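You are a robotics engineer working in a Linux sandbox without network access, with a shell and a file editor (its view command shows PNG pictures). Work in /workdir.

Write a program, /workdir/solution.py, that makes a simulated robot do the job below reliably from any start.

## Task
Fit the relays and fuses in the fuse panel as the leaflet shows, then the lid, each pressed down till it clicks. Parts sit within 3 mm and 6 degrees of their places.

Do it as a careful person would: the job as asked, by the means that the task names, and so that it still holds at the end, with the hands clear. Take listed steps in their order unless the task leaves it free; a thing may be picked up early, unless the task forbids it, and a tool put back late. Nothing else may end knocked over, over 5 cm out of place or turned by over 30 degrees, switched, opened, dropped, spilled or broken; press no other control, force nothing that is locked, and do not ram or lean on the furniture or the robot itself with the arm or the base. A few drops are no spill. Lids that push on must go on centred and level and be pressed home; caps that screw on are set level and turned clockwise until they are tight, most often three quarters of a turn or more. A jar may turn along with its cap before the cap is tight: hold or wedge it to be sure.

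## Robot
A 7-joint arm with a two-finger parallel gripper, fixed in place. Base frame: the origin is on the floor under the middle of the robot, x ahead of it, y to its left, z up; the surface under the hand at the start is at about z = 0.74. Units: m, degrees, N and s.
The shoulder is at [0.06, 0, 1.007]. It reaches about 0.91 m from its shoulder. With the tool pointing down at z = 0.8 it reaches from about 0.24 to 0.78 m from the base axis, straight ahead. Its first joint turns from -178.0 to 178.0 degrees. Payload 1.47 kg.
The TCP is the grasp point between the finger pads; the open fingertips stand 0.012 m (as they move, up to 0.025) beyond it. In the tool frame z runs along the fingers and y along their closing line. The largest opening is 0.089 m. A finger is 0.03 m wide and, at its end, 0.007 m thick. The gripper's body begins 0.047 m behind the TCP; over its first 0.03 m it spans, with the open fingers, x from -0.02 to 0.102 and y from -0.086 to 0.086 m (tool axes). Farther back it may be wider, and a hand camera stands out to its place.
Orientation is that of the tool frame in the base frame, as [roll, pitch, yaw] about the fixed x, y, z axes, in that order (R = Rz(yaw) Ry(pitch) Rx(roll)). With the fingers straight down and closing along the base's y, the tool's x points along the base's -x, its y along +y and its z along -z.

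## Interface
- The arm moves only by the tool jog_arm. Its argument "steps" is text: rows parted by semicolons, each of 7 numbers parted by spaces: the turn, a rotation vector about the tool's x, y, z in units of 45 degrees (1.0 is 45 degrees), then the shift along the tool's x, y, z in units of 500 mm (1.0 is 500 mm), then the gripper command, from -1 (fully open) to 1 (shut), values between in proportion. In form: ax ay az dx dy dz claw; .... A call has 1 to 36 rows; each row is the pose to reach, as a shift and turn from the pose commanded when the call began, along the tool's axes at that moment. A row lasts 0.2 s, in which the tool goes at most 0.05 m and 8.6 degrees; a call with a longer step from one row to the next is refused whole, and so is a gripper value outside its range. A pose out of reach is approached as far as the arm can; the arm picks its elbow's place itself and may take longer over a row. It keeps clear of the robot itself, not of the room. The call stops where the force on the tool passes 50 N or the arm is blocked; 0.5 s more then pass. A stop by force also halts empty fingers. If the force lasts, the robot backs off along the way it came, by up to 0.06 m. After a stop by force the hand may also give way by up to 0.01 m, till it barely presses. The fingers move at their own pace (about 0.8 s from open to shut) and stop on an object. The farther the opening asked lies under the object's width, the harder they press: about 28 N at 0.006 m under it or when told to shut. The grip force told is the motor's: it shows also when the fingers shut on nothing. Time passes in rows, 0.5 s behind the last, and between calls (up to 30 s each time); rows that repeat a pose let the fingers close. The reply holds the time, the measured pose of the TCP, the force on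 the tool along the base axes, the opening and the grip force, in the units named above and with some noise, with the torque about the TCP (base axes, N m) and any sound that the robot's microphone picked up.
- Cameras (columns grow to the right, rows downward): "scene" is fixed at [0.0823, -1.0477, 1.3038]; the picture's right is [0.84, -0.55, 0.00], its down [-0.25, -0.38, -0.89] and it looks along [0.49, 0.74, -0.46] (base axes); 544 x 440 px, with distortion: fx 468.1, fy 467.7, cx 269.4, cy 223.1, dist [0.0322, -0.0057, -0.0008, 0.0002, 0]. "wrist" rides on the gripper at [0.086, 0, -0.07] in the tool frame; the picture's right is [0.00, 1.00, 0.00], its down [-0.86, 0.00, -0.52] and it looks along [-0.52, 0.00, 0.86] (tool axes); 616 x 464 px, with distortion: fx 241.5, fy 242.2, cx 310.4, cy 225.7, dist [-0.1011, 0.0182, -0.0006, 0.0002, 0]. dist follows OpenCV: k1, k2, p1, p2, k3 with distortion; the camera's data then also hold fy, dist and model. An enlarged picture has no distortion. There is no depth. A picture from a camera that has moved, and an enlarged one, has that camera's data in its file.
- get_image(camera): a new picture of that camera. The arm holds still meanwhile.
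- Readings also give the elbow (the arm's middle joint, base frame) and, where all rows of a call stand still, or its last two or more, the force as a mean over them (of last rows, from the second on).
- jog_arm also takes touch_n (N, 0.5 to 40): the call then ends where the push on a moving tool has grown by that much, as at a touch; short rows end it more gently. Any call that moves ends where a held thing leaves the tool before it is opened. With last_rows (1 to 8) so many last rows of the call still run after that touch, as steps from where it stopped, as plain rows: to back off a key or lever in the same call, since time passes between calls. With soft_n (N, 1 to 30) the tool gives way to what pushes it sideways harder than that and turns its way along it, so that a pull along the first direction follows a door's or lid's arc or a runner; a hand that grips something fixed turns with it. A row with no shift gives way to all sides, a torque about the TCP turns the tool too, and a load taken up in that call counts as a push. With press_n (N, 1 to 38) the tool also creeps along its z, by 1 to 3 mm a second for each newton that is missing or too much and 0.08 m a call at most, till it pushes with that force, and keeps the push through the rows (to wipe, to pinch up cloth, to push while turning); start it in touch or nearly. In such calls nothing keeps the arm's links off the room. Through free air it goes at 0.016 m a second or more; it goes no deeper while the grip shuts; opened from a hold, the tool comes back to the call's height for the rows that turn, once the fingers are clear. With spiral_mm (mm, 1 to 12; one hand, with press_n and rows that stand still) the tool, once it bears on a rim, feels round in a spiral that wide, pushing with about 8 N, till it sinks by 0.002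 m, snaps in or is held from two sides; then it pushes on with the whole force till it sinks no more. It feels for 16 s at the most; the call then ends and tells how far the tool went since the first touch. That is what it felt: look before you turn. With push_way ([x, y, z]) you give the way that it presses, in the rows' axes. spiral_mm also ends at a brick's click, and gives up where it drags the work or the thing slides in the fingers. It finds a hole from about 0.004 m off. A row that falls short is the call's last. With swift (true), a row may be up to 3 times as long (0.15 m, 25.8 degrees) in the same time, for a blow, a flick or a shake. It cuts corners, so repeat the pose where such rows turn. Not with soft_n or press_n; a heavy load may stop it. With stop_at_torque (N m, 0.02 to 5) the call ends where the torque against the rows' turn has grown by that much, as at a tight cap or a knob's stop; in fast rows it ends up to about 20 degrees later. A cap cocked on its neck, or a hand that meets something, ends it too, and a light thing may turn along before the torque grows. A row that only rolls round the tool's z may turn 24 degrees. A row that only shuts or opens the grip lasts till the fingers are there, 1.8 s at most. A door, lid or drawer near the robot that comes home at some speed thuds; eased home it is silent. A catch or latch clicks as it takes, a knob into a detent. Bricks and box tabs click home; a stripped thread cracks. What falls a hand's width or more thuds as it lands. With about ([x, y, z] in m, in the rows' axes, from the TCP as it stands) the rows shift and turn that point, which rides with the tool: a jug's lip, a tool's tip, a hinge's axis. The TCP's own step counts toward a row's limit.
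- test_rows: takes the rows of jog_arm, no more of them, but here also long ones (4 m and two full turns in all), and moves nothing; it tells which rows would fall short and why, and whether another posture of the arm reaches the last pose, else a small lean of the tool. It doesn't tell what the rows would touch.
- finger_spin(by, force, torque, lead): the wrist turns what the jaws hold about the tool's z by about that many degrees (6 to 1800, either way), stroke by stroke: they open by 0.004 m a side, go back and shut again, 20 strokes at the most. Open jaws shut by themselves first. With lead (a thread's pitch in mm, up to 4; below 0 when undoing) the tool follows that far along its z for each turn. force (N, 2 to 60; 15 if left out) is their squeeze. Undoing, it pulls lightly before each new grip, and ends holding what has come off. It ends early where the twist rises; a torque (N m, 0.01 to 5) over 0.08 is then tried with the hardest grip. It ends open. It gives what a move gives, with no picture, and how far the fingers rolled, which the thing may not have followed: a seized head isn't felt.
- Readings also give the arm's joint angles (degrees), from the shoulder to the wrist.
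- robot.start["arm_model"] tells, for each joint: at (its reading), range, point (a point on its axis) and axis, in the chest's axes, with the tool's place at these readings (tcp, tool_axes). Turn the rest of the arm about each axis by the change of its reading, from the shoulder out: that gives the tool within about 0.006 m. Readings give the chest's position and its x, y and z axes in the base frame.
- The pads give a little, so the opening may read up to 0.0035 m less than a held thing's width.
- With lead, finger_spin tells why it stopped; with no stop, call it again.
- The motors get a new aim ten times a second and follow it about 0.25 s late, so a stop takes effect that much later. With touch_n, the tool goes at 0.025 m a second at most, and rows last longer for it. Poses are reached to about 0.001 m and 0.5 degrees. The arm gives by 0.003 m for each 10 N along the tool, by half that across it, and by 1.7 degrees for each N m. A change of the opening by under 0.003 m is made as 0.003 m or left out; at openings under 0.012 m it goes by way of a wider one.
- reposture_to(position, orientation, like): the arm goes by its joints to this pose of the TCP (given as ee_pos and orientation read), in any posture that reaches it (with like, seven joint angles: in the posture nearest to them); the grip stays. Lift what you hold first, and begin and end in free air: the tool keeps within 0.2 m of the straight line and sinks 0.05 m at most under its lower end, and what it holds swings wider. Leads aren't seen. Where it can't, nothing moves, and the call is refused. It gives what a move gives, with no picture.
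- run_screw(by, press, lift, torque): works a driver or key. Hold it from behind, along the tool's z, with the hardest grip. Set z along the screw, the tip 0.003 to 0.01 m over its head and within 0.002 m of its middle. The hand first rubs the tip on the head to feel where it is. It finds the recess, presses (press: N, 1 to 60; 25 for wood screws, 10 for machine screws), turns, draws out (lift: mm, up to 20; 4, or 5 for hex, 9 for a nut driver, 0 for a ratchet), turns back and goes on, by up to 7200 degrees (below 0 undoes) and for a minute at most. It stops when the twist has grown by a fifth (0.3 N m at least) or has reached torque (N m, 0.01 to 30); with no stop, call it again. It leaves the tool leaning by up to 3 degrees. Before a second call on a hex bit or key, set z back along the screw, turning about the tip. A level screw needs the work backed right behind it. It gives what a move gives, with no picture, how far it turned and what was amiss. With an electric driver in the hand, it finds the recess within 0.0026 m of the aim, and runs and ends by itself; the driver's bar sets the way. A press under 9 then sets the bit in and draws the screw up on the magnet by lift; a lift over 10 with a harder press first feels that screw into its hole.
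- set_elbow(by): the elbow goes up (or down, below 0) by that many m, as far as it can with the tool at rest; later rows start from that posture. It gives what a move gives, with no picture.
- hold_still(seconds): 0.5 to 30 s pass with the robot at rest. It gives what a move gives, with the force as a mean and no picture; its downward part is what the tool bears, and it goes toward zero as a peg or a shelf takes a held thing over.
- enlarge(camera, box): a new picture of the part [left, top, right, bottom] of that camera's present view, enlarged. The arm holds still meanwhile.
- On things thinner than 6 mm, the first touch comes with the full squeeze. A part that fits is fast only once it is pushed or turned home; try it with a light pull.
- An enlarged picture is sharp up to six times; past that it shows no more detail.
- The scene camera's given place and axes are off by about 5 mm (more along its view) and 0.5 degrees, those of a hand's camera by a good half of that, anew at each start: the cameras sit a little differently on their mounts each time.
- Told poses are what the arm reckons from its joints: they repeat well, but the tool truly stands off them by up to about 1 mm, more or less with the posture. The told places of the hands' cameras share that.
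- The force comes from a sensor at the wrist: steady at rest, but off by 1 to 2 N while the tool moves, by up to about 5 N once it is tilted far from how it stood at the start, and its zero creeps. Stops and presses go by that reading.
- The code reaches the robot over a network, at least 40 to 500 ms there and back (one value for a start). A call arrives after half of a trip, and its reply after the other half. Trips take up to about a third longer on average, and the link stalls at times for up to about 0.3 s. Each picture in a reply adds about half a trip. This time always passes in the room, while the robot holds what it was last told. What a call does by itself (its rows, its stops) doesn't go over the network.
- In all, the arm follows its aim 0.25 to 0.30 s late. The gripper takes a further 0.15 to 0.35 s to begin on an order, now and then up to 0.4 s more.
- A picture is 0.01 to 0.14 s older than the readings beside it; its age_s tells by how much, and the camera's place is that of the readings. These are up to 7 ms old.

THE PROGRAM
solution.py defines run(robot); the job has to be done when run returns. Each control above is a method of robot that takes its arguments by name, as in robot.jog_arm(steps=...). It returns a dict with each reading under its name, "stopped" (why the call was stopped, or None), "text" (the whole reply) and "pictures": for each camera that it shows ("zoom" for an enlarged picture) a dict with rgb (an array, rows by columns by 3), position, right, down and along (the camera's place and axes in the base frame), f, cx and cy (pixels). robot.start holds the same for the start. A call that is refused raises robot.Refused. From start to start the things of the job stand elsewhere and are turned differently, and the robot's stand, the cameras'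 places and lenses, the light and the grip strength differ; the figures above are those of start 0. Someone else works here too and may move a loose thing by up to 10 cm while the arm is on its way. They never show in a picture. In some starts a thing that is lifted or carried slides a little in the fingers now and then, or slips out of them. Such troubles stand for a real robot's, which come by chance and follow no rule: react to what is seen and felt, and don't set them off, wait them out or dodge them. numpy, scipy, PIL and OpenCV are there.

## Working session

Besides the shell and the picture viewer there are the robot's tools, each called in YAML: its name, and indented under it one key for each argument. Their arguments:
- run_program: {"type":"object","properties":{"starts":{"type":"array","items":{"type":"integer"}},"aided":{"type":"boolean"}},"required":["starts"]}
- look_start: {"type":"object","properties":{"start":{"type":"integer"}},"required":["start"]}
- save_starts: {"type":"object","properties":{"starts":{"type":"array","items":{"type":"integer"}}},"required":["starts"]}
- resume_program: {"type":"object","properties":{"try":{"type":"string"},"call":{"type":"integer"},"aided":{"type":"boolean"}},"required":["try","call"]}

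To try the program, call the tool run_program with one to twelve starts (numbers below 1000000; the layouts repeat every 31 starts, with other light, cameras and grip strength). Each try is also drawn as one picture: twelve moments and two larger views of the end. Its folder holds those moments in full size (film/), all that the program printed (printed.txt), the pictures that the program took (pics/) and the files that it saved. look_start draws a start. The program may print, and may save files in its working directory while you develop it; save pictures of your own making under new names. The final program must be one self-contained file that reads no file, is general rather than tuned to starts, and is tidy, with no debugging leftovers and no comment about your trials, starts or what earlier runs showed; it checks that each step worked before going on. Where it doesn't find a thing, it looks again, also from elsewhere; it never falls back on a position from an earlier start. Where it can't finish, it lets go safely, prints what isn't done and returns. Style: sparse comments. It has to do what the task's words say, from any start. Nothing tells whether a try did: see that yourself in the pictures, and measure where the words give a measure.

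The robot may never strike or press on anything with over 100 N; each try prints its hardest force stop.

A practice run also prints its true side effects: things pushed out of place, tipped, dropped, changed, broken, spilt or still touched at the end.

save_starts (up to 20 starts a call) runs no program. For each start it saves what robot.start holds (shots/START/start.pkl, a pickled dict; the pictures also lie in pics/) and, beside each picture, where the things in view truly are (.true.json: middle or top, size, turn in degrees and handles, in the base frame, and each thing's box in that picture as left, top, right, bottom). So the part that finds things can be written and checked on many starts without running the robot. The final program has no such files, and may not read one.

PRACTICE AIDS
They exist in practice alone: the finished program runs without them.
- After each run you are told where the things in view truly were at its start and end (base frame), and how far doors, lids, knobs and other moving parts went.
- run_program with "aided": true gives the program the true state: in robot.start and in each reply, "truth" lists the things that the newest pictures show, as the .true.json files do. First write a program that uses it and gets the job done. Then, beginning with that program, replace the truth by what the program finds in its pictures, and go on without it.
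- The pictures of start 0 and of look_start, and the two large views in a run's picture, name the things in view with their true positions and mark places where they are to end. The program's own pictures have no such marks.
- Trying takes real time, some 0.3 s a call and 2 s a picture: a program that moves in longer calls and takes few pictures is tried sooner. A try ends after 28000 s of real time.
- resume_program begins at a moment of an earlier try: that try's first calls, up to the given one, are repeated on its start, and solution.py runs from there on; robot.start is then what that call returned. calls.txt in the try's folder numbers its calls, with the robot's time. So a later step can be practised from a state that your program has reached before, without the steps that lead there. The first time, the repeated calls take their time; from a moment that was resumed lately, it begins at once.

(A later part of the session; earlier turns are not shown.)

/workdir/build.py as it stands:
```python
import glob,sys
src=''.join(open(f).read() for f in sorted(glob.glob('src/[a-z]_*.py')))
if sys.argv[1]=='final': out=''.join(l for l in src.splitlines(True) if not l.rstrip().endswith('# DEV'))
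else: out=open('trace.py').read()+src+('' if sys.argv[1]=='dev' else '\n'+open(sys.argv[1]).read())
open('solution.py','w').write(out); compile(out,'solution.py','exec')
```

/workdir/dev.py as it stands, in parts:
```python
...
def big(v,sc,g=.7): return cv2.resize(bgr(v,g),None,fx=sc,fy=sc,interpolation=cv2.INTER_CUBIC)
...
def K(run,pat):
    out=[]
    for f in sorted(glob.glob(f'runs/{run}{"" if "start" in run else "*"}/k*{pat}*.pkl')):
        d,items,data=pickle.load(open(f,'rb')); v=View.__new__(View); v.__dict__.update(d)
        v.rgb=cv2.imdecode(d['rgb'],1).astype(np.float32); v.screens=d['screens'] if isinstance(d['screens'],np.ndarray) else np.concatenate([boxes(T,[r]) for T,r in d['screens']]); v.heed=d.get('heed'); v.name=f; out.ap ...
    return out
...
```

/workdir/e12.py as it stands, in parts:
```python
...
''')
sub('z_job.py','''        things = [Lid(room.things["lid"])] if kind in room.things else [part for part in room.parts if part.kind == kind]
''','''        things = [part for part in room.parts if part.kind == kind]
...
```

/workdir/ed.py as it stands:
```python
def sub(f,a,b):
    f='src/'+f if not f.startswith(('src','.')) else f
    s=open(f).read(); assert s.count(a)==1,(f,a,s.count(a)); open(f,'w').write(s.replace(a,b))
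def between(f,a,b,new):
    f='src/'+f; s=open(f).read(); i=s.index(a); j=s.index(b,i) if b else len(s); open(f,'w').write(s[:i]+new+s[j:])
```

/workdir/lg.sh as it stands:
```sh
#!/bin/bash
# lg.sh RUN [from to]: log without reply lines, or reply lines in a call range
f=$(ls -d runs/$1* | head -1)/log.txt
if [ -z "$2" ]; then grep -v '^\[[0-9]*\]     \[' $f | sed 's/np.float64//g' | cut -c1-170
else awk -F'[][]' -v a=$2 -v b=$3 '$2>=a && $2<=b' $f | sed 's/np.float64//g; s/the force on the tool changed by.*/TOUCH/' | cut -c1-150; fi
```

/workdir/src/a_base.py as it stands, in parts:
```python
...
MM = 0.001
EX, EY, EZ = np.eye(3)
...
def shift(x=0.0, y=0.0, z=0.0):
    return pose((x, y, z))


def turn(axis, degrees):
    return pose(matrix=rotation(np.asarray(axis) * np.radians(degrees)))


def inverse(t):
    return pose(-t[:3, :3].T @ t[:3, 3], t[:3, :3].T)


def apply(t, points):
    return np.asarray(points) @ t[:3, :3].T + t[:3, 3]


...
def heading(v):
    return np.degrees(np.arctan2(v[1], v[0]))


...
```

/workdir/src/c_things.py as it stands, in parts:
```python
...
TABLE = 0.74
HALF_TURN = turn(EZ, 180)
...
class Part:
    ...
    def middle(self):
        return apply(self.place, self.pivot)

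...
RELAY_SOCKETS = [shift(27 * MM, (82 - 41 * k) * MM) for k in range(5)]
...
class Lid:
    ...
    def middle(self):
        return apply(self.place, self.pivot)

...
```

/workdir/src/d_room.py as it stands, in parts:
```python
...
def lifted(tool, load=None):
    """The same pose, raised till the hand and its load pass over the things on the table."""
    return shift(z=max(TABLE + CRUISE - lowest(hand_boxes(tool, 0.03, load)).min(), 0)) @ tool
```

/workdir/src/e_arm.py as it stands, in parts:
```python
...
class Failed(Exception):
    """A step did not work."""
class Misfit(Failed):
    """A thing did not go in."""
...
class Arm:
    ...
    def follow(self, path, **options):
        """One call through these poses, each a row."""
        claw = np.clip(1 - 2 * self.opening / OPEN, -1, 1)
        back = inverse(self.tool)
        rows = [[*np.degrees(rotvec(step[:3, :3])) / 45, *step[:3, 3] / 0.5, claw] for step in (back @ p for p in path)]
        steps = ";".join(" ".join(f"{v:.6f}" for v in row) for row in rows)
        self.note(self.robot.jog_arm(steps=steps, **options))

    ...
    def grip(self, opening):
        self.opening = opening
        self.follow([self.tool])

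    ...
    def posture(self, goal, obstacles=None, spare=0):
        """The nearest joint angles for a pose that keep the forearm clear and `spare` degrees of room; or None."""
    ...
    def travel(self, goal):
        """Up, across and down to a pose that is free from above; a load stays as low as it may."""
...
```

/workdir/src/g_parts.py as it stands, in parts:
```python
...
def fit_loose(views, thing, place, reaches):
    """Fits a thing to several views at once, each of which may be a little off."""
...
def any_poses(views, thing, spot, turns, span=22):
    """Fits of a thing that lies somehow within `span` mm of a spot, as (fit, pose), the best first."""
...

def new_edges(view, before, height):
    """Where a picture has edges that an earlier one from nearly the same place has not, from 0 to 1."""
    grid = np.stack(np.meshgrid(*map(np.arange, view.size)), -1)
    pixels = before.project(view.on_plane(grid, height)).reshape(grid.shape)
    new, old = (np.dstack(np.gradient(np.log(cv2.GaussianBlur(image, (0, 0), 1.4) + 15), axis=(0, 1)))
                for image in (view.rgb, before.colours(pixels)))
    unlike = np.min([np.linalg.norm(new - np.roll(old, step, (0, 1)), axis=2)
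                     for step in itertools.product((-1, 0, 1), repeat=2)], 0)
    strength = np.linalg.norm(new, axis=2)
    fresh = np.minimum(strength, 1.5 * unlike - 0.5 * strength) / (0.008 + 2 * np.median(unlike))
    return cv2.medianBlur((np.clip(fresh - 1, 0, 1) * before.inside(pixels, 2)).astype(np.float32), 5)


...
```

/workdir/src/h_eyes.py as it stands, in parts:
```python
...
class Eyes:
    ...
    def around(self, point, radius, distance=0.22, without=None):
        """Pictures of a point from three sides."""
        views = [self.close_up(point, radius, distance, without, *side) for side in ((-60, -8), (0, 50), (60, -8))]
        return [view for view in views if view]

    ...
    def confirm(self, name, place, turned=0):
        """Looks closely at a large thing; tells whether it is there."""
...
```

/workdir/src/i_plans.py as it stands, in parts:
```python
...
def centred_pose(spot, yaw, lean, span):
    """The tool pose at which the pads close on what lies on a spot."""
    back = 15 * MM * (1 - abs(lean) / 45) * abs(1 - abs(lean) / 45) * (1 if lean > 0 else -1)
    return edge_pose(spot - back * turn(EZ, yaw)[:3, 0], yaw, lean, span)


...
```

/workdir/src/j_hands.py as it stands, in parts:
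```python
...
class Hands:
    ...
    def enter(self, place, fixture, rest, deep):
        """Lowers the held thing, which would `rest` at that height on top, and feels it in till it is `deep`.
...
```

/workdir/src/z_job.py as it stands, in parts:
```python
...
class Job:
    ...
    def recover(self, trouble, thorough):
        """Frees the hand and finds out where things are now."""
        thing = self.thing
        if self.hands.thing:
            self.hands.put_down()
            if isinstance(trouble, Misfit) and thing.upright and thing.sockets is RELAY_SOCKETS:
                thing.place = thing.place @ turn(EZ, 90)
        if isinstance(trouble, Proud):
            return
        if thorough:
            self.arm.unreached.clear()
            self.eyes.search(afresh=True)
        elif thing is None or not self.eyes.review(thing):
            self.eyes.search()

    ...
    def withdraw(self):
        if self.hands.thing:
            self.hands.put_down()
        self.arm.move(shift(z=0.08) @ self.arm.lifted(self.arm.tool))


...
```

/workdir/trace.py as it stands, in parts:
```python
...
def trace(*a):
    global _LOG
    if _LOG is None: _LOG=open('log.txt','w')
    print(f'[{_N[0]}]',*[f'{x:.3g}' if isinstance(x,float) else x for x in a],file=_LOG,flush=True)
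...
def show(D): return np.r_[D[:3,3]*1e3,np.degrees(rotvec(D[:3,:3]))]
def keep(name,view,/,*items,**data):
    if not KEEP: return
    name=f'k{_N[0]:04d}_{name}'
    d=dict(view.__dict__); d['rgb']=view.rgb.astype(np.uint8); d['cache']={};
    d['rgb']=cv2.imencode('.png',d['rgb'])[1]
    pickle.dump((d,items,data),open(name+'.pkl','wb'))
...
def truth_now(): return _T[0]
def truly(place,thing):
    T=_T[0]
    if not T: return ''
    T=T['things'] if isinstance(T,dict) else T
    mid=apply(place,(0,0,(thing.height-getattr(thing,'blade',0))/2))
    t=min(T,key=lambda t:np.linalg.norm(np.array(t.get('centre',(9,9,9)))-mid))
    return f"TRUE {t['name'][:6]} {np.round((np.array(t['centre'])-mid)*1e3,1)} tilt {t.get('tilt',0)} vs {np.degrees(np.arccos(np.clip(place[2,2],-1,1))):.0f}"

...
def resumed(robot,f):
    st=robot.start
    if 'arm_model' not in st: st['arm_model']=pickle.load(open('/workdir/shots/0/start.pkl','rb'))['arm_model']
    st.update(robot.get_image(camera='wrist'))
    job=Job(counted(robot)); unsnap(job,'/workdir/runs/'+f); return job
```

```bash
cd /workdir && cp -r src old/src_040 && grep -n "def review" -A 26 src/h_eyes.py | cut -c1-150; grep -n "def any_poses" -A 22 src/g_parts.py | cut -c1-150;  grep -n "def lid_grips" -A 10 src/i_plans.py; grep -n "floor" src/*.py | cut -c1-140; grep -n "def study" -A 10 src/h_eyes.py | cut -c1-170; sed -n 30,60p dev.py
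```

```text
224:    def review(self, thing):
225-        """Looks closely where a thing should be and notes what is there; tells whether it was found."""
226-        room = self.room
227-        room.remove(thing)
228-        if thing.kind == "lid":
229-            place = shift(z=TABLE - thing.place[2, 3]) @ thing.place
230-            return any(self.confirm("lid", place, turned) for turned in (0, 90))
231-        before = list(room.parts)
232-        if room.over("panel", thing.middle, 0.01):
233-            self.find_strays("panel")
234-        else:
235-            spot = np.minimum(thing.middle, (1, 1, TABLE + 0.035))
236-            self.note(self.examine(spot, thing) or self.examine(spot, thing, 90))
237-        found = [part for part in room.parts if part not in before and part.kind == thing.kind]
238-        for part in found:
239-            if part.upright and thing.upright and not part.fuse:
240-                rolls = [part.place, part.place @ turn(EZ, 90)]
241-                part.place = max(rolls, key=lambda place: abs(place[:3, 0] @ thing.place[:3, 0]))
242-        return bool(found)
243-
244-    def missing(self):
245-        """The kinds of parts whose places are not known."""
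246-        kinds = [kind for kind, _ in STEPS]
247-        for part in self.room.parts + self.room.seated:
248-            if part.kind in kinds:
249-                kinds.remove(part.kind)
250-        return kinds
167:def any_poses(views, thing, spot, turns, span=22):
168-    """Fits of a thing that lies somehow within `span` mm of a spot, as (fit, pose), the best first."""
169-    ticks = np.arange(-span, span + 1, 2.0)
170-    offsets = np.array([o for o in itertools.product(ticks, repeat=3) if np.linalg.norm(o) <= span])
171-    ways = [view.crosswise(spot) for view in views]
172-    flats = [np.unique(2 * np.round(offsets @ way.T / 2), axis=0, return_inverse=True) for way in ways]
173-    guesses = []
174-    for turned in turns:
175-        place = pose(spot) @ turned @ pose(-thing.pivot)
176-        scores = sum(edge_scores(view, thing.shape, place, way, flat, 2, 50)[index.ravel()]
177-                     for view, way, (flat, index) in zip(views, ways, flats))
178-        guesses.append((scores.max(), pose(offsets[scores.argmax()] * MM) @ place))
179-    guesses.sort(key=lambda guess: -guess[0])
180-    fits = [fit_loose(views, thing, place, (3, 2, 1.3, 0.8)) for _, place in guesses[:40]]
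181-    fits.sort(key=lambda found: -found[0].evidence)
182-    fits = [fit_loose(views, thing, place, (1.5, 1, 0.7, 0.5, 0.4)) for _, place in fits[:12]]
183-    return sorted(fits, key=lambda found: -found[0].evidence)
184-
185-
186-def make_out(views, spot, families, room, grey):
187-    """The part that several views show near a spot, however it leans; or None."""
188-    found = []
189-    for family in families:
81:def lid_grips(place):
82-    found = []
83-    for lean, quarter in itertools.product(range(0, 61, 6), range(4)):
84-        span = (60 if quarter % 2 == 0 else 14) * MM
85-        yaw = heading(place[:3, 0]) + 90 * quarter
86-        tool = centred_pose(apply(place, (0, 0, 60 * MM)), yaw, lean, span)
87-        found.append((0.1 * lean + 2 * (span > 0.03), Grip(tool, span, span + 20 * MM)))
88-    return found
89-
90-
91-class Planner:
src/b_vision.py:115:    def __init__(self, x, y, z, tint=EITHER, radius=0.0, trim=0.0, step=1.5, weight=1.0, floor=True):
src/b_vision.py:126:                if floor or a[2] + b[2] >= 0:
src/c_things.py:26:                Block((-14.5, 14.5), (-4.6, 4.6), (19, 22), tint, 0.3, floor=False),
src/c_things.py:46:    """`floor` is the height that the fingertips feel for beside it, `seat` its height over its socket when home."""
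src/c_things.py:48:    floor, seat, radius = TABLE, 0.0, 0.05
src/c_things.py:133:    floor, seat, radius, round = TABLE + 60 * MM, -15 * MM, 0.14, False
src/j_hands.py:44:        if grip.depth > thing.floor + MM:
src/j_hands.py:52:            trace("floor", (arm.tool[2, 3] - tool[2, 3] + growth) * 1e3)  # DEV
172:    def study(self, spot, views=None, families=None):
173-        """A missing part that lies near a spot in whatever pose, or None."""
174-        views = views or self.around(spot, 0.055)
175-        families = families or sorted({family_of(kind) for kind in self.missing()})
176-        return make_out(views, spot, families, self.room, self.grey) if len(views) > 1 else None
177-
178-    def examine(self, spot, expected=None, turned=0):
179-        """The part at a spot, from a close look, and from more of them if it is in doubt; or None."""
180-        view = self.close_up(spot, 0.05, turned=turned)
181-        if not view:
182-            return None
def wire(v,im,T,ranges,col=(0,255,0)):
    c=np.array(list(itertools.product(*ranges)))*MM; p=v.project(apply(T,c))
    for i in range(8):
        for j in range(i):
            if bin(i^j).count('1')==1: cv2.line(im,tuple(np.round(p[i]).astype(int)),tuple(np.round(p[j]).astype(int)),col,1,cv2.LINE_AA)
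M0=twist(np.r_[np.array([2.65,2.72,-1.75])*MM,np.radians([-.2,-.03,-.55])])
def crop(v,im,P,half,sc):
    c=((v.project(np.array(P))+.5)*sc).astype(int); h=half
    im=cv2.copyMakeBorder(im,h,h,h,h,cv2.BORDER_CONSTANT); return im[c[1]:c[1]+2*h,c[0]:c[0]+2*h]
def hits(v,S,T,im,sc):
    o=Outline(v,S,T); off,st=o.find_edges(v,.4)
    for p,d,s,k,n in zip(o.pixels,off,st,o.scale,o.across):
        ok=abs(d)/k<.25+.6/k
        col=(0,255,0) if ok and s>3 else (255,128,0) if s>3 else (0,0,255)
        cv2.circle(im,tuple(np.round(((p+.5)*sc-.5)*16).astype(int)),22,col,-1,cv2.LINE_AA,4)
    return im
def big(v,sc,g=.7): return cv2.resize(bgr(v,g),None,fx=sc,fy=sc,interpolation=cv2.INTER_CUBIC)
def trace(*a): pass
def keep(*a,**k): pass
def trace_reply(*a): pass
def K(run,pat):
    out=[]
    for f in sorted(glob.glob(f'runs/{run}{"" if "start" in run else "*"}/k*{pat}*.pkl')):
        d,items,data=pickle.load(open(f,'rb')); v=View.__new__(View); v.__dict__.update(d)
        v.rgb=cv2.imdecode(d['rgb'],1).astype(np.float32); v.screens=d['screens'] if isinstance(d['screens'],np.ndarray) else np.concatenate([boxes(T,[r]) for T,r in d['screens']]); v.heed=d.get('heed'); v.name=f; out.append((v,items,data))
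    return out
def shape_of(n): return LID if n=='lid' else SHAPES[n] if n in SHAPES else globals()[n]
def over(v,items,sc=1,g=.7):
    im=big(v,sc,g)
    for n,T in items: hits(v,shape_of(n),T,im,sc)
    cv2.putText(im,v.name.split('/')[-1][1:-4],(3,14),0,.5,(255,255,255),1); return im
```

```bash
cd /workdir && cat > e14.py <<'EOF'
from ed import *
sub('g_parts.py','''def new_edges(''','''def make_out_lid(views, spot, yaw):
    """The pose of the lid that several views show near a spot, however it leans; or None."""
    lid = Lid(None)
    leans = [turn(turn(EZ, bearing)[:3, 0], slant) for slant in (10, 22, 34) for bearing in range(0, 360, 45)]
    turns = [lean @ turn(EZ, yaw + swing) for lean in [np.eye(4)] + leans for swing in range(-24, 25, 8)]
    fits = any_poses(views, lid, spot, turns, 56)[:4]
    fits += [fit_loose(views, lid, place, (8, 6, 4, 3, 2, 1.3, 0.8, 0.5)) for _, place in fits]
    fit, place = max(fits, key=lambda found: found[0].evidence)
    trace("lid fits", [(round(f.support, 2), round(f.evidence)) for f, _ in fits], show(place), truly(place, lid))  # DEV
    return place if fit.support > 0.55 and fit.evidence > 8 * len(views) else None


def new_edges(''')
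sub('h_eyes.py','''            place = shift(z=TABLE - thing.place[2, 3]) @ thing.place
            return any(self.confirm("lid", place, turned) for turned in (0, 90))
''','''            spot = np.r_[thing.middle[:2], TABLE + 0.1]
            views = self.around(spot, 0.17, 0.28)
            for k, view in enumerate(views): keep(f"lid{k}", view, spot=spot, place=thing.place, truth=truth_now())  # DEV
            if len(views) > 1 and (place := make_out_lid(views, spot, heading(thing.place[:3, 0]))) is not None:
                room.things["lid"] = place
            return "lid" in room.things
''')
sub('i_plans.py','''        yaw = heading(place[:3, 0]) + 90 * quarter
        tool = centred_pose(apply(place, (0, 0, 60 * MM)), yaw, lean, span)
''','''        tool = place @ centred_pose(60 * MM * EZ, 90 * quarter, lean, span)
''')
sub('c_things.py','''    """`floor` is the height that the fingertips feel for beside it, `seat` its height over its socket when home."""

    floor, seat, radius = TABLE, 0.0, 0.05''','''    """A fuse or a relay; `seat` is its height over its socket when it is home."""

    seat, radius = 0.0, 0.05''')
sub('c_things.py','''    floor, seat, radius, round = TABLE + 60 * MM, -15 * MM, 0.14, False''','''    seat, radius, round = -15 * MM, 0.14, False''')
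sub('j_hands.py','''        if grip.depth > thing.floor + MM:''','''        if thing.kind != "lid" and grip.depth > TABLE + MM:''')
sub('z_job.py','''isinstance(trouble, Misfit) and thing.upright and thing.sockets is RELAY_SOCKETS:''','''isinstance(trouble, Misfit) and thing.sockets is RELAY_SOCKETS and thing.upright:''')
EOF
python3 e14.py; cat > h4.py <<'EOF'
def run(robot):
    job=resumed(robot,'039_start115/s0874.pkl')
    job.arm.opening=job.arm.width
    arm,hands,room=job.arm,job.hands,job.room
    P=room.things['panel']
    drops=[(10,-190,15),(-20,-90,0),(-50,-300,30),(60,-20,-20),(-15,25,8),(-30,-150,60)]
    real=hands.seat; enter=hands.enter; misfit=[1]
    def seat(socket):
        if not drops: return real(socket)
        x,y,a=drops.pop(0)
        place=P@shift(x*MM,y*MM,0)@turn(EZ,a)
        opts=[arm.lifted(place@h@inverse(hands.held)) for h in (np.eye(4),HALF_TURN)]
        opts=[t for t in opts if arm.posture(t) is not None]
        arm.travel(min(opts,key=arm.strain))
        trace('DROP',x,y,a)
        op=arm.opening; arm.grip(arm.width+0.006); arm.follow([arm.tool]*3); arm.opening=arm.width
        raise Failed('slip %d'%len(drops))
    def enter2(*a):
        if misfit: misfit.pop(); raise Misfit('test misfit')
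        return enter(*a)
    hands.seat=seat; hands.enter=enter2
    try: job.fit('lid',0)
    except Failed as e: print(e)
    job.withdraw()
EOF
python3 build.py h4.py
```

```text
(no output)
```

resume_program:
  try: "039_start115"
  call: 873
  aided: true

```text
start 115: the program crashed; ended at 2061 s after 62 calls; force stops 0; side effects: fb lid is still touched; picture: runs/041_start115/film.png
truly, at the start (base frame, m): blue sixty amp fuse middle [0.766, 0.102, 0.744], turned 66.0 degrees; yellow twenty amp fuse middle [0.394, 0.049, 0.744], turned 135.0 degrees; orange forty amp fuse middle [0.427, -0.077, 0.744], turned -130.0 degrees; green thirty amp fuse middle [0.451, 0.089, 0.744], turned -174.0 degrees; yellow twenty amp fuse middle [0.741, -0.072, 0.744], turned 175.0 degrees; red fifty amp fuse middle [0.747, -0.203, 0.744], turned 35.0 degrees; green thirty amp fuse middle [0.682, 0.105, 0.744], turned 85.0 degrees; yellow twenty amp fuse middle [0.713, 0.014, 0.744], turned 93.0 degrees; orange forty amp fuse middle [0.389, -0.155, 0.744], turned 173.0 degrees; black relay middle [0.374, -0.605, 0.754], turned -9.0 degrees; white relay middle [0.499, -0.216, 0.754], turned -55.0 degrees; black relay middle [0.689, -0.426, 0.754], turned 3.0 degrees; purple relay middle [0.416, -0.551, 0.754], turned -152.0 degrees; flasher relay middle [0.478, -0.379, 0.754], turned -113.0 degrees; panel lid middle [0.701, -0.596, 0.777], turned -53.0 degrees
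truly, at the end (base frame, m): blue sixty amp fuse middle [0.581, -0.162, 0.779], turned 90.0 degrees; yellow twenty amp fuse middle [0.581, -0.184, 0.779], turned -90.0 degrees; orange forty amp fuse middle [0.582, -0.206, 0.779], turned -90.0 degrees; green thirty amp fuse middle [0.581, -0.294, 0.779], turned -90.0 degrees; yellow twenty amp fuse middle [0.582, -0.316, 0.779], turned -90.0 degrees; red fifty amp fuse middle [0.581, -0.272, 0.779], turned -90.0 degrees; green thirty amp fuse middle [0.581, -0.228, 0.779], turned -90.0 degrees; yellow twenty amp fuse middle [0.581, -0.25, 0.78], turned -90.0 degrees; orange forty amp fuse middle [0.582, -0.338, 0.779], turned 90.0 degrees; black relay middle [0.632, -0.168, 0.782], turned -90.0 degrees; white relay middle [0.632, -0.209, 0.782], turned -90.0 degrees; black relay middle [0.632, -0.249, 0.782], turned -90.0 degrees; purple relay middle [0.632, -0.291, 0.782], turned -90.0 degrees; flasher relay middle [0.632, -0.332, 0.785], turned -90.0 degrees; panel lid middle [0.594, -0.319, 0.834], turned -82.0 degrees; leaflet middle [0.907, -0.217, 0.873], turned -95.0 degrees
trouble: lid slip 5
trouble: lid slip 4
Traceback (most recent call last):
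  File "solution.py", line 2459, in run
    try: job.fit('lid',0)
         ~~~~~~~^^^^^^^^^
  File "solution.py", line 2403, in fit
    if self.advance(kind, index):
       ~~~~~~~~~~~~^^^^^^^^^^^^^
  File "solution.py", line 2364, in advance
    hands.seat(self.thing.sockets[index])
    ~~~~~~~~~~^^^^^^^^^^^^^^^^^^^^^^^^^^^
  File "solution.py", line 2451, in seat
    arm.travel(min(opts,key=arm.strain))
               ~~~^^^^^^^^^^^^^^^^^^^^^
ValueError: min() iterable argument is empty
```

```bash
cd /workdir; bash lg.sh 041 | grep -v "travel\|heights" | cut -c1-260 | head -60; grep "lid fits" runs/041*/log.txt | sed 's/np.float64//g'; python3 - <<'EOF'
from dev import *
ks=K('041','lid')
ks=[k for k in ks if 'spot' in k[2]]
ims=[]
for i in range(0,len(ks),3):
    vs=[k[0] for k in ks[i:i+3]]; d=ks[i][2]
    ims.append(np.hstack([cv2.resize(big(v,1),(520,392)) for v in vs]))
cv2.imwrite('v/a.png',np.vstack(ims))
EOF
```

```text
[0] PLAN lid seat [ 700.4  -596.28  740.34    0.      0.     36.59] grip [ 695.14 -589.21  828.53  131.93  -66.37   58.74] 0.014 0.034 None
[6] recheck lid 0.787 45.4 [-0.04 -0.08 -0.3   0.    0.    0.12] True
[9] floor -2.94
[11] took lid 14 21.2 [-2.01 -0.5   2.14 -0.19  0.4  -0.19]
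[16] DROP 10 -190 15
[18] TROUBLE slip 5
[30] lid fits [((0.79), 188), ((0.78), 188), ((0.78), 187), ((0.78), 186), ((0.78), 186), ((0.78), 185), ((0.78), 185), ((0.78), 186)] [ 638.36 -425.15  759.27   10.13   
[30] PLAN lid seat [ 638.36 -425.15  759.27   10.13    2.7    14.63] grip [ 644.72 -441.01  846.46  138.   -106.1     7.93] 0.014 0.034 None
[33] recheck lid 0.908 55.3 [ 0.44  0.51 -0.18 -0.    0.    0.02] True
[36] floor -2.01
[38] took lid 14 22.7 [-0.22 -0.24  1.45 -0.14  0.16  0.21]
[41] DROP -20 -90 0
[43] TROUBLE slip 4
[52] lid fits [((0.86), 223), ((0.82), 201), ((0.81), 198), ((0.8), 194), ((0.86), 223), ((0.86), 223), ((0.86), 223), ((0.86), 223)] [ 599.   -311.66  778.89   11.54   -
[52] PLAN lid seat [ 599.   -311.66  778.89   11.54   -8.39    7.26] grip [ 587.73 -329.44  861.71 -116.57 -132.45  -21.8 ] 0.014 0.034 None
[54] recheck lid 0.803 45.9 [-0.17 -0.07 -0.09 -0.02 -0.02 -0.1 ] True
[58] floor -2.04
[60] took lid 14 22.9 [-0.33 -0.25  1.12  0.04  0.09 -0.11]
[30] lid fits [((0.79), 188), ((0.78), 188), ((0.78), 187), ((0.78), 186), ((0.78), 186), ((0.78), 185), ((0.78), 185), ((0.78), 186)] [ 638.36 -425.15  759.27   10.13    2.7    14.63] TRUE panel  [1.1 1.4 0.3] tilt 10 vs 10
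[52] lid fits [((0.86), 223), ((0.82), 201), ((0.81), 198), ((0.8), 194), ((0.86), 223), ((0.86), 223), ((0.86), 223), ((0.86), 223)] [ 599.   -311.66  778.89   11.54   -8.39    7.26] TRUE panel  [-0.1  0.4  1.3] tilt 14 vs 14
```

View /workdir/v/a.png

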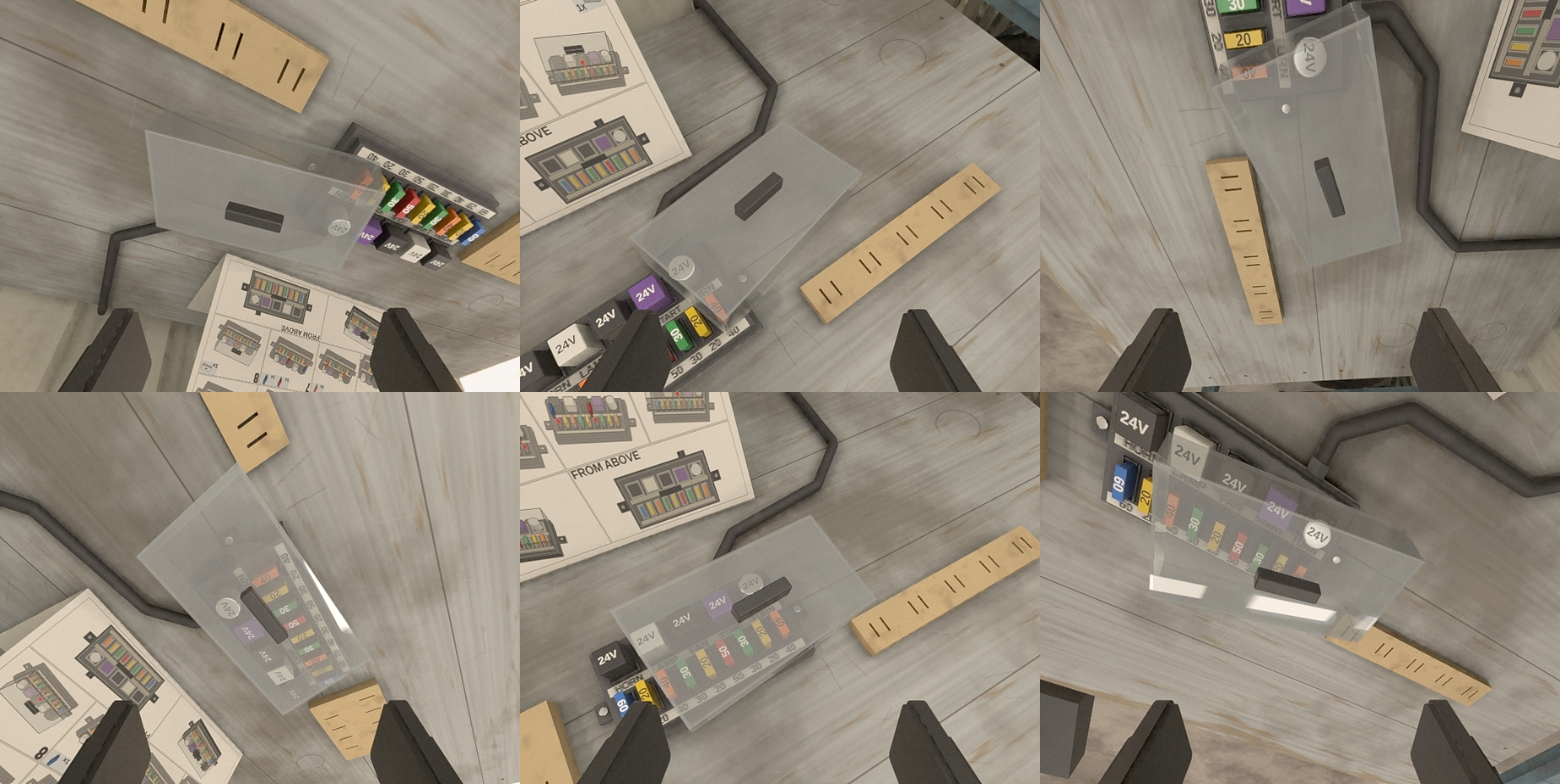

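```bash
cd /workdir && python3 - <<'EOF'
from ed import *
sub('g_parts.py','''    fits = any_poses(views, lid, spot, turns, 56)[:4]
    fits += [fit_loose(views, lid, place, (8, 6, 4, 3, 2, 1.3, 0.8, 0.5)) for _, place in fits]
    fit, place = max(fits, key=lambda found: found[0].evidence)
    trace("lid fits", [(round(f.support, 2), round(f.evidence)) for f, _ in fits], show(place), truly(place, lid))  # DEV
    return place if fit.support > 0.55 and fit.evidence > 8 * len(views) else None
''','''    fit, place = any_poses(views, lid, spot, turns, 56)[0]
    trace("lid fit", fit.support, fit.evidence, show(place), truly(place, lid))  # DEV
    return place if fit.support > 0.6 and fit.evidence > 20 * len(views) else None
''')
sub('./h4.py','''        arm.travel(min(opts,key=arm.strain))
''','''        if not opts: trace('SKIP',x,y,a); return seat(socket)
        arm.travel(min(opts,key=arm.strain))
''')
sub('./h4.py','drops=[(10,-190,15),(-20,-90,0),(-50,-300,30),(60,-20,-20),(-15,25,8),(-30,-150,60)]','drops=[(-50,-300,30),(-60,-20,-20),(-15,25,8),(-30,-150,60),(-70,0,5),(0,0,90)]')
EOF
python3 build.py h4.py
```

```text
(no output)
```

resume_program:
  try: "039_start115"
  call: 873
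  aided: true

```text
start 115: the program ran to its end; ended at 3084 s after 631 calls; force stops 0; side effects: none; picture: runs/042_start115/film.png
truly, at the start (base frame, m): blue sixty amp fuse middle [0.766, 0.102, 0.744], turned 66.0 degrees; yellow twenty amp fuse middle [0.394, 0.049, 0.744], turned 135.0 degrees; orange forty amp fuse middle [0.427, -0.077, 0.744], turned -130.0 degrees; green thirty amp fuse middle [0.451, 0.089, 0.744], turned -174.0 degrees; yellow twenty amp fuse middle [0.741, -0.072, 0.744], turned 175.0 degrees; red fifty amp fuse middle [0.747, -0.203, 0.744], turned 35.0 degrees; green thirty amp fuse middle [0.682, 0.105, 0.744], turned 85.0 degrees; yellow twenty amp fuse middle [0.713, 0.014, 0.744], turned 93.0 degrees; orange forty amp fuse middle [0.389, -0.155, 0.744], turned 173.0 degrees; black relay middle [0.374, -0.605, 0.754], turned -9.0 degrees; white relay middle [0.499, -0.216, 0.754], turned -55.0 degrees; black relay middle [0.689, -0.426, 0.754], turned 3.0 degrees; purple relay middle [0.416, -0.551, 0.754], turned -152.0 degrees; flasher relay middle [0.478, -0.379, 0.754], turned -113.0 degrees; panel lid middle [0.701, -0.596, 0.777], turned -53.0 degrees
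truly, at the end (base frame, m): blue sixty amp fuse middle [0.581, -0.162, 0.779], turned 90.0 degrees; yellow twenty amp fuse middle [0.581, -0.184, 0.779], turned -90.0 degrees; orange forty amp fuse middle [0.582, -0.206, 0.779], turned -90.0 degrees; green thirty amp fuse middle [0.581, -0.294, 0.779], turned -90.0 degrees; yellow twenty amp fuse middle [0.581, -0.316, 0.779], turned -90.0 degrees; red fifty amp fuse middle [0.581, -0.272, 0.779], turned -90.0 degrees; green thirty amp fuse middle [0.581, -0.228, 0.779], turned -90.0 degrees; yellow twenty amp fuse middle [0.581, -0.25, 0.78], turned -90.0 degrees; orange forty amp fuse middle [0.582, -0.338, 0.779], turned 90.0 degrees; black relay middle [0.633, -0.168, 0.782], turned -90.0 degrees; white relay middle [0.632, -0.209, 0.782], turned -90.0 degrees; black relay middle [0.633, -0.249, 0.782], turned -90.0 degrees; purple relay middle [0.632, -0.291, 0.782], turned -90.0 degrees; flasher relay middle [0.632, -0.332, 0.785], turned -90.0 degrees; panel lid middle [0.397, -0.232, 0.777], turned -91.0 degrees; leaflet middle [0.907, -0.217, 0.873], turned -95.0 degrees
trouble: lid slip 5
trouble: lid slip 4
trouble: lid slip 3
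trouble: lid no lid is to be seen
trouble: lid no lid is to be seen
trouble: lid no lid is to be seen
trouble: lid no lid is to be seen
trouble: lid no lid is to be seen
trouble: lid no lid is to be seen
trouble: lid no lid is to be seen
no lid is to be seen
```

```bash
cd /workdir; grep -v '^\[[0-9]*\]     \[' runs/042*/log.txt | grep -v "travel\|heights" | sed 's/np.float64//g' | cut -c1-190 | head -70; python3 - <<'EOF'
from dev import *
ks=[k for k in K('042','lid') if 'spot' in k[2]]
ims=[]
for i in range(0,len(ks),3):
    vs=[k[0] for k in ks[i:i+3]]
    ims.append(np.hstack([cv2.resize(big(v,1),(480,362)) for v in vs]))
cv2.imwrite('v/a.png',np.vstack(ims))
EOF
```

```text
[0] PLAN lid seat [ 700.4  -596.28  740.34    0.      0.     36.59] grip [ 695.14 -589.21  828.53  131.93  -66.37   58.74] 0.014 0.034 None
[6] recheck lid 0.786 45.3 [ 0.05  0.11 -0.29  0.    0.    0.04] True
[9] floor -2.76
[11] took lid 14 21.2 [-2.07 -0.76  1.8  -0.02 -0.2   0.02]
[14] DROP -50 -300 30
[16] TROUBLE slip 5
[30] lid fit 0.843 207 [ 555.84 -550.03  755.31    2.72    7.94   32.03] TRUE panel  [-0.2  1.3  0.1] tilt 8 vs 8
[30] PLAN lid seat [ 555.84 -550.03  755.31    2.72    7.94   32.03] grip [ 569.15 -551.53  843.15  147.12  -79.62   12.22] 0.014 0.034 None
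[33] recheck lid 0.886 53.9 [-0.19  0.63 -0.26 -0.01  0.    0.04] True
[36] floor -2.22
[38] took lid 14 22.8 [-0.6  -0.54  1.94  0.29  0.08 -0.09]
[41] DROP -60 -20 -20
[43] TROUBLE slip 4
[54] lid fit 0.803 192 [ 552.84 -235.91  769.25   -4.98  -28.95  -20.65] TRUE panel  [0.1 0.6 0.5] tilt 31 vs 29
[54] PLAN lid seat [ 552.84 -235.91  769.25   -4.98  -28.95  -20.65] grip [ 513.73 -221.44  843.85  127.41   87.39   23.23] 0.014 0.034 None
[56] recheck lid 0.847 44 [0.17 0.21 0.03 0.02 0.   0.03] True
[59] floor -1.77
[61] took lid 14 22.6 [-0.06 -0.57  1.24 -0.29  0.32 -0.13]
[64] DROP -15 25 8
[66] TROUBLE slip 3
[78] lid fit 0.459 30.3 [ 568.25 -247.12  788.03    0.17   35.67   -0.34] TRUE yellow [ -8.8  -2.7 -38.1] tilt 3 vs 36
[104] confirm lid 0.318 -11.8 [199.59 184.97 739.68   0.     0.     2.91]
[106] confirm lid 0.34 -8.52 [222.1  379.57 740.76   0.     0.    -0.25]
[110] confirm lid 0.34 -8.43 [ 416.55 -126.58  739.87    0.      0.     91.12]
[112] confirm lid 0.339 -10.1 [ 397.29 -215.91  739.89    0.      0.      0.39]
[129] confirm lid 0.269 -22.1 [1001.4   146.75  740.03    0.      0.      0.17]
[149] confirm lid 0.365 -5.31 [ 549.31 -164.46  740.75    0.      0.      1.16]
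[149] spots [(0.2, 672, -288), (0.18, 435, -228), (0.13, 678, -324), (0.12, 543, -207), (0.11, 516, 69), (0.1, 543, -267), (0.09, 744, -459), (0.09, 738, -369), (0.09, 519, 33), (0.09, 723, 
[149] TROUBLE no lid is to be seen
[175] confirm lid 0.367 -4.76 [198.83 185.4  739.46   0.     0.    -0.03]
[179] confirm lid 0.361 -5.5 [ 415.86 -117.19  739.84    0.      0.     90.67]
[181] confirm lid 0.337 -10.4 [ 397.95 -215.52  740.16    0.      0.     -0.38]
[185] confirm lid 0.321 -11.1 [222.01 380.03 740.69   0.     0.     0.55]
[209] confirm lid 0.458 8.69 [ 548.76 -268.43  740.12    0.      0.      0.42]
[212] confirm lid 0.173 -38 [ 393.26 -867.52  740.01    0.      0.     86.37]
[216] confirm lid 0.244 -26.2 [1000.83  153.35  739.99    0.      0.      0.67]
[234] confirm lid 0.508 16.1 [ 548.48 -241.73  739.27    0.      0.      0.4 ]
[236] confirm lid 0.389 -1.66 [ 549.3  -166.17  740.51    0.      0.      1.46]
[236] spots [(0.21, 672, -288), (0.19, 435, -225), (0.13, 678, -324), (0.12, 438, -282), (0.11, 540, -210), (0.1, 342, -336), (0.1, 543, -267), (0.09, 519, 33), (0.09, 516, 66), (0.09, 738, 
[236] TROUBLE no lid is to be seen
[258] confirm lid 0.387 -1.9 [199.08 195.29 739.74   0.     0.    -0.6 ]
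[260] confirm lid 0.354 -6.64 [230.5  345.93 739.43   0.     0.     1.57]
[264] confirm lid 0.325 -12.6 [ 398.5  -216.34  740.07    0.      0.      0.99]
[266] confirm lid 0.252 -24.8 [ 386.97 -236.39  740.1     0.      0.     -3.12]
[301] confirm lid 0.531 19.8 [ 549.19 -213.41  740.42    0.      0.     -0.07]
[303] confirm lid 0.501 15.4 [ 549.21 -164.65  740.64    0.      0.     -1.05]
[305] confirm lid 0.497 14.5 [ 548.49 -241.74  739.2     0.      0.      0.23]
[305] spots [(0.2, 675, -291), (0.18, 435, -222), (0.13, 678, -324), (0.12, 540, -213), (0.1, 735, -366), (0.1, 516, 63), (0.09, 192, -327), (0.09, 435, -279), (0.09, 543, -264), (0.09, 519,
[305] TROUBLE no lid is to be seen
[331] confirm lid 0.329 -10.2 [199.8  185.77 739.65   0.     0.     2.13]
[335] confirm lid 0.338 -10.4 [ 397.85 -214.49  739.85    0.      0.      0.26]
[337] confirm lid 0.327 -10.3 [ 417.12 -126.43  740.03    0.      0.     91.05]
[341] confirm lid 0.344 -7.87 [222.5  380.42 740.53   0.     0.    -0.49]
[365] confirm lid 0.474 11 [ 548.34 -242.88  739.92    0.      0.      0.07]
[367] confirm lid 0.196 -35.3 [ 462.27 -896.24  739.99    0.      0.     92.36]
[371] confirm lid 0.248 -25.4 [1001.27  153.57  739.92    0.      0.      0.29]
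[384] spots [(0.2, 672, -288), (0.2, 435, -225), (0.12, 678, -324), (0.12, 543, -210), (0.11, 435, -282), (0.1, 342, -336), (0.1, 516, 66), (0.09, 720, 447), (0.09, 543, -264), (0.09, 192, -
[384] TROUBLE no lid is to be seen
[407] confirm lid 0.376 -3.4 [199.23 196.   739.79   0.     0.    -0.59]
[411] confirm lid 0.315 -11.9 [ 416.2  -126.06  739.71    0.      0.     91.28]
[413] confirm lid 0.35 -8.33 [ 397.61 -216.13  739.82    0.      0.      0.22]
[417] confirm lid 0.346 -7.66 [222.35 379.78 740.71   0.     0.     0.11]
[441] confirm lid 0.508 16 [ 549.01 -242.84  740.03    0.      0.      0.06]
[444] confirm lid 0.248 -25.5 [ 393.12 -863.03  740.05    0.      0.     89.9 ]
[463] confirm lid 0.492 13.8 [ 548.99 -220.18  739.53    0.      0.      0.13]
[465] confirm lid 0.409 1.38 [ 548.93 -163.8   740.44    0.      0.      0.94]
[465] spots [(0.21, 672, -288), (0.2, 435, -219), (0.12, 675, -327), (0.12, 540, -210), (0.11, 435, -282), (0.11, 342, -336), (0.1, 516, 54), (0.09, 543, -270), (0.09, 723, 447), (0.09, 192,
[465] TROUBLE no lid is to be seen
[491] confirm lid 0.393 -1.06 [199.39 195.54 739.8    0.     0.    -0.27]
[495] confirm lid 0.225 -29.1 [ 388.97 -237.68  739.72    0.      0.     -4.07]
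```

View /workdir/v/a.png

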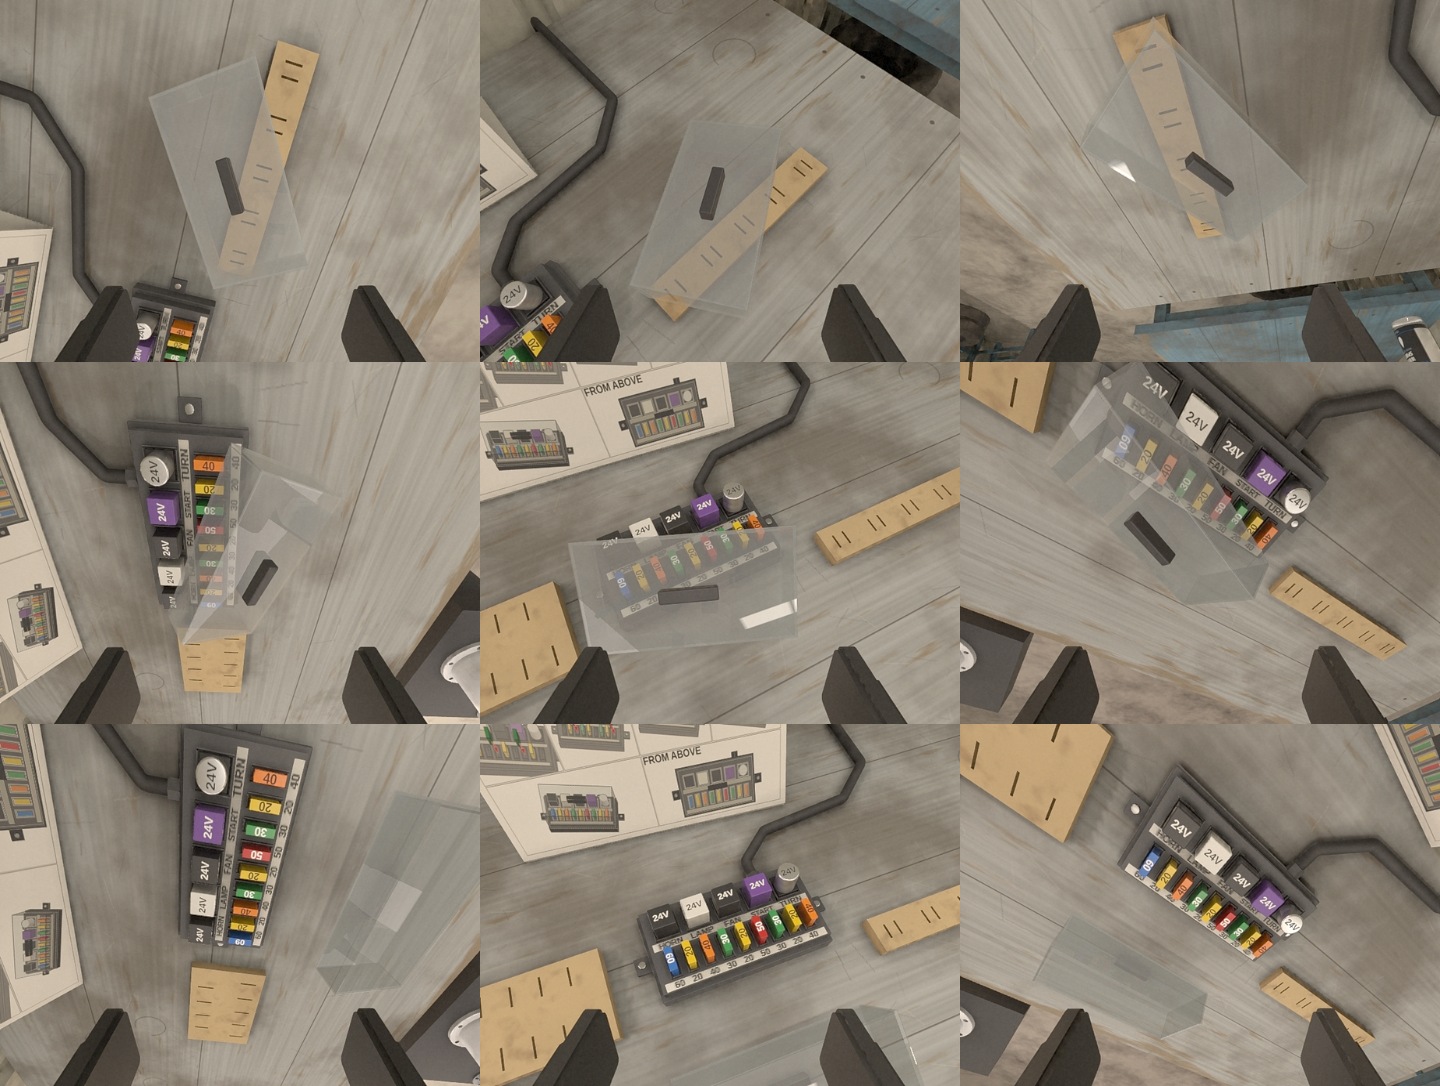

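```bash
cd /workdir && python3 - <<'EOF'
from ed import *
sub('./h4.py','drops=[(-50,-300,30),(-60,-20,-20),(-15,25,8),(-30,-150,60),(-70,0,5),(0,0,90)]','drops=[(-30,-150,60),(1,2,0)]')
EOF
python3 build.py h4.py
```

```text
(no output)
```

resume_program:
  try: "039_start115"
  call: 873
  aided: true

```text
start 115: the program ran to its end; ended at 2193 s after 120 calls; force stops 0; side effects: none; picture: runs/043_start115/film.png
truly, at the start (base frame, m): blue sixty amp fuse middle [0.766, 0.102, 0.744], turned 66.0 degrees; yellow twenty amp fuse middle [0.394, 0.049, 0.744], turned 135.0 degrees; orange forty amp fuse middle [0.427, -0.077, 0.744], turned -130.0 degrees; green thirty amp fuse middle [0.451, 0.089, 0.744], turned -174.0 degrees; yellow twenty amp fuse middle [0.741, -0.072, 0.744], turned 175.0 degrees; red fifty amp fuse middle [0.747, -0.203, 0.744], turned 35.0 degrees; green thirty amp fuse middle [0.682, 0.105, 0.744], turned 85.0 degrees; yellow twenty amp fuse middle [0.713, 0.014, 0.744], turned 93.0 degrees; orange forty amp fuse middle [0.389, -0.155, 0.744], turned 173.0 degrees; black relay middle [0.374, -0.605, 0.754], turned -9.0 degrees; white relay middle [0.499, -0.216, 0.754], turned -55.0 degrees; black relay middle [0.689, -0.426, 0.754], turned 3.0 degrees; purple relay middle [0.416, -0.551, 0.754], turned -152.0 degrees; flasher relay middle [0.478, -0.379, 0.754], turned -113.0 degrees; panel lid middle [0.701, -0.596, 0.777], turned -53.0 degrees
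truly, at the end (base frame, m): blue sixty amp fuse middle [0.581, -0.162, 0.779], turned 90.0 degrees; yellow twenty amp fuse middle [0.581, -0.184, 0.779], turned -90.0 degrees; orange forty amp fuse middle [0.582, -0.206, 0.779], turned -90.0 degrees; green thirty amp fuse middle [0.581, -0.294, 0.779], turned -90.0 degrees; yellow twenty amp fuse middle [0.582, -0.316, 0.779], turned -90.0 degrees; red fifty amp fuse middle [0.581, -0.272, 0.779], turned -90.0 degrees; green thirty amp fuse middle [0.581, -0.228, 0.779], turned -90.0 degrees; yellow twenty amp fuse middle [0.581, -0.25, 0.78], turned -90.0 degrees; orange forty amp fuse middle [0.582, -0.338, 0.779], turned 90.0 degrees; black relay middle [0.632, -0.168, 0.782], turned -90.0 degrees; white relay middle [0.632, -0.209, 0.782], turned -90.0 degrees; black relay middle [0.633, -0.249, 0.782], turned -90.0 degrees; purple relay middle [0.632, -0.291, 0.782], turned -90.0 degrees; flasher relay middle [0.633, -0.332, 0.785], turned -90.0 degrees; panel lid middle [0.605, -0.25, 0.797], turned -90.0 degrees; leaflet middle [0.907, -0.217, 0.873], turned -95.0 degrees
trouble: lid the lid has slipped out
trouble: lid slip 1
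trouble: lid slip 0
trouble: lid test misfit
```

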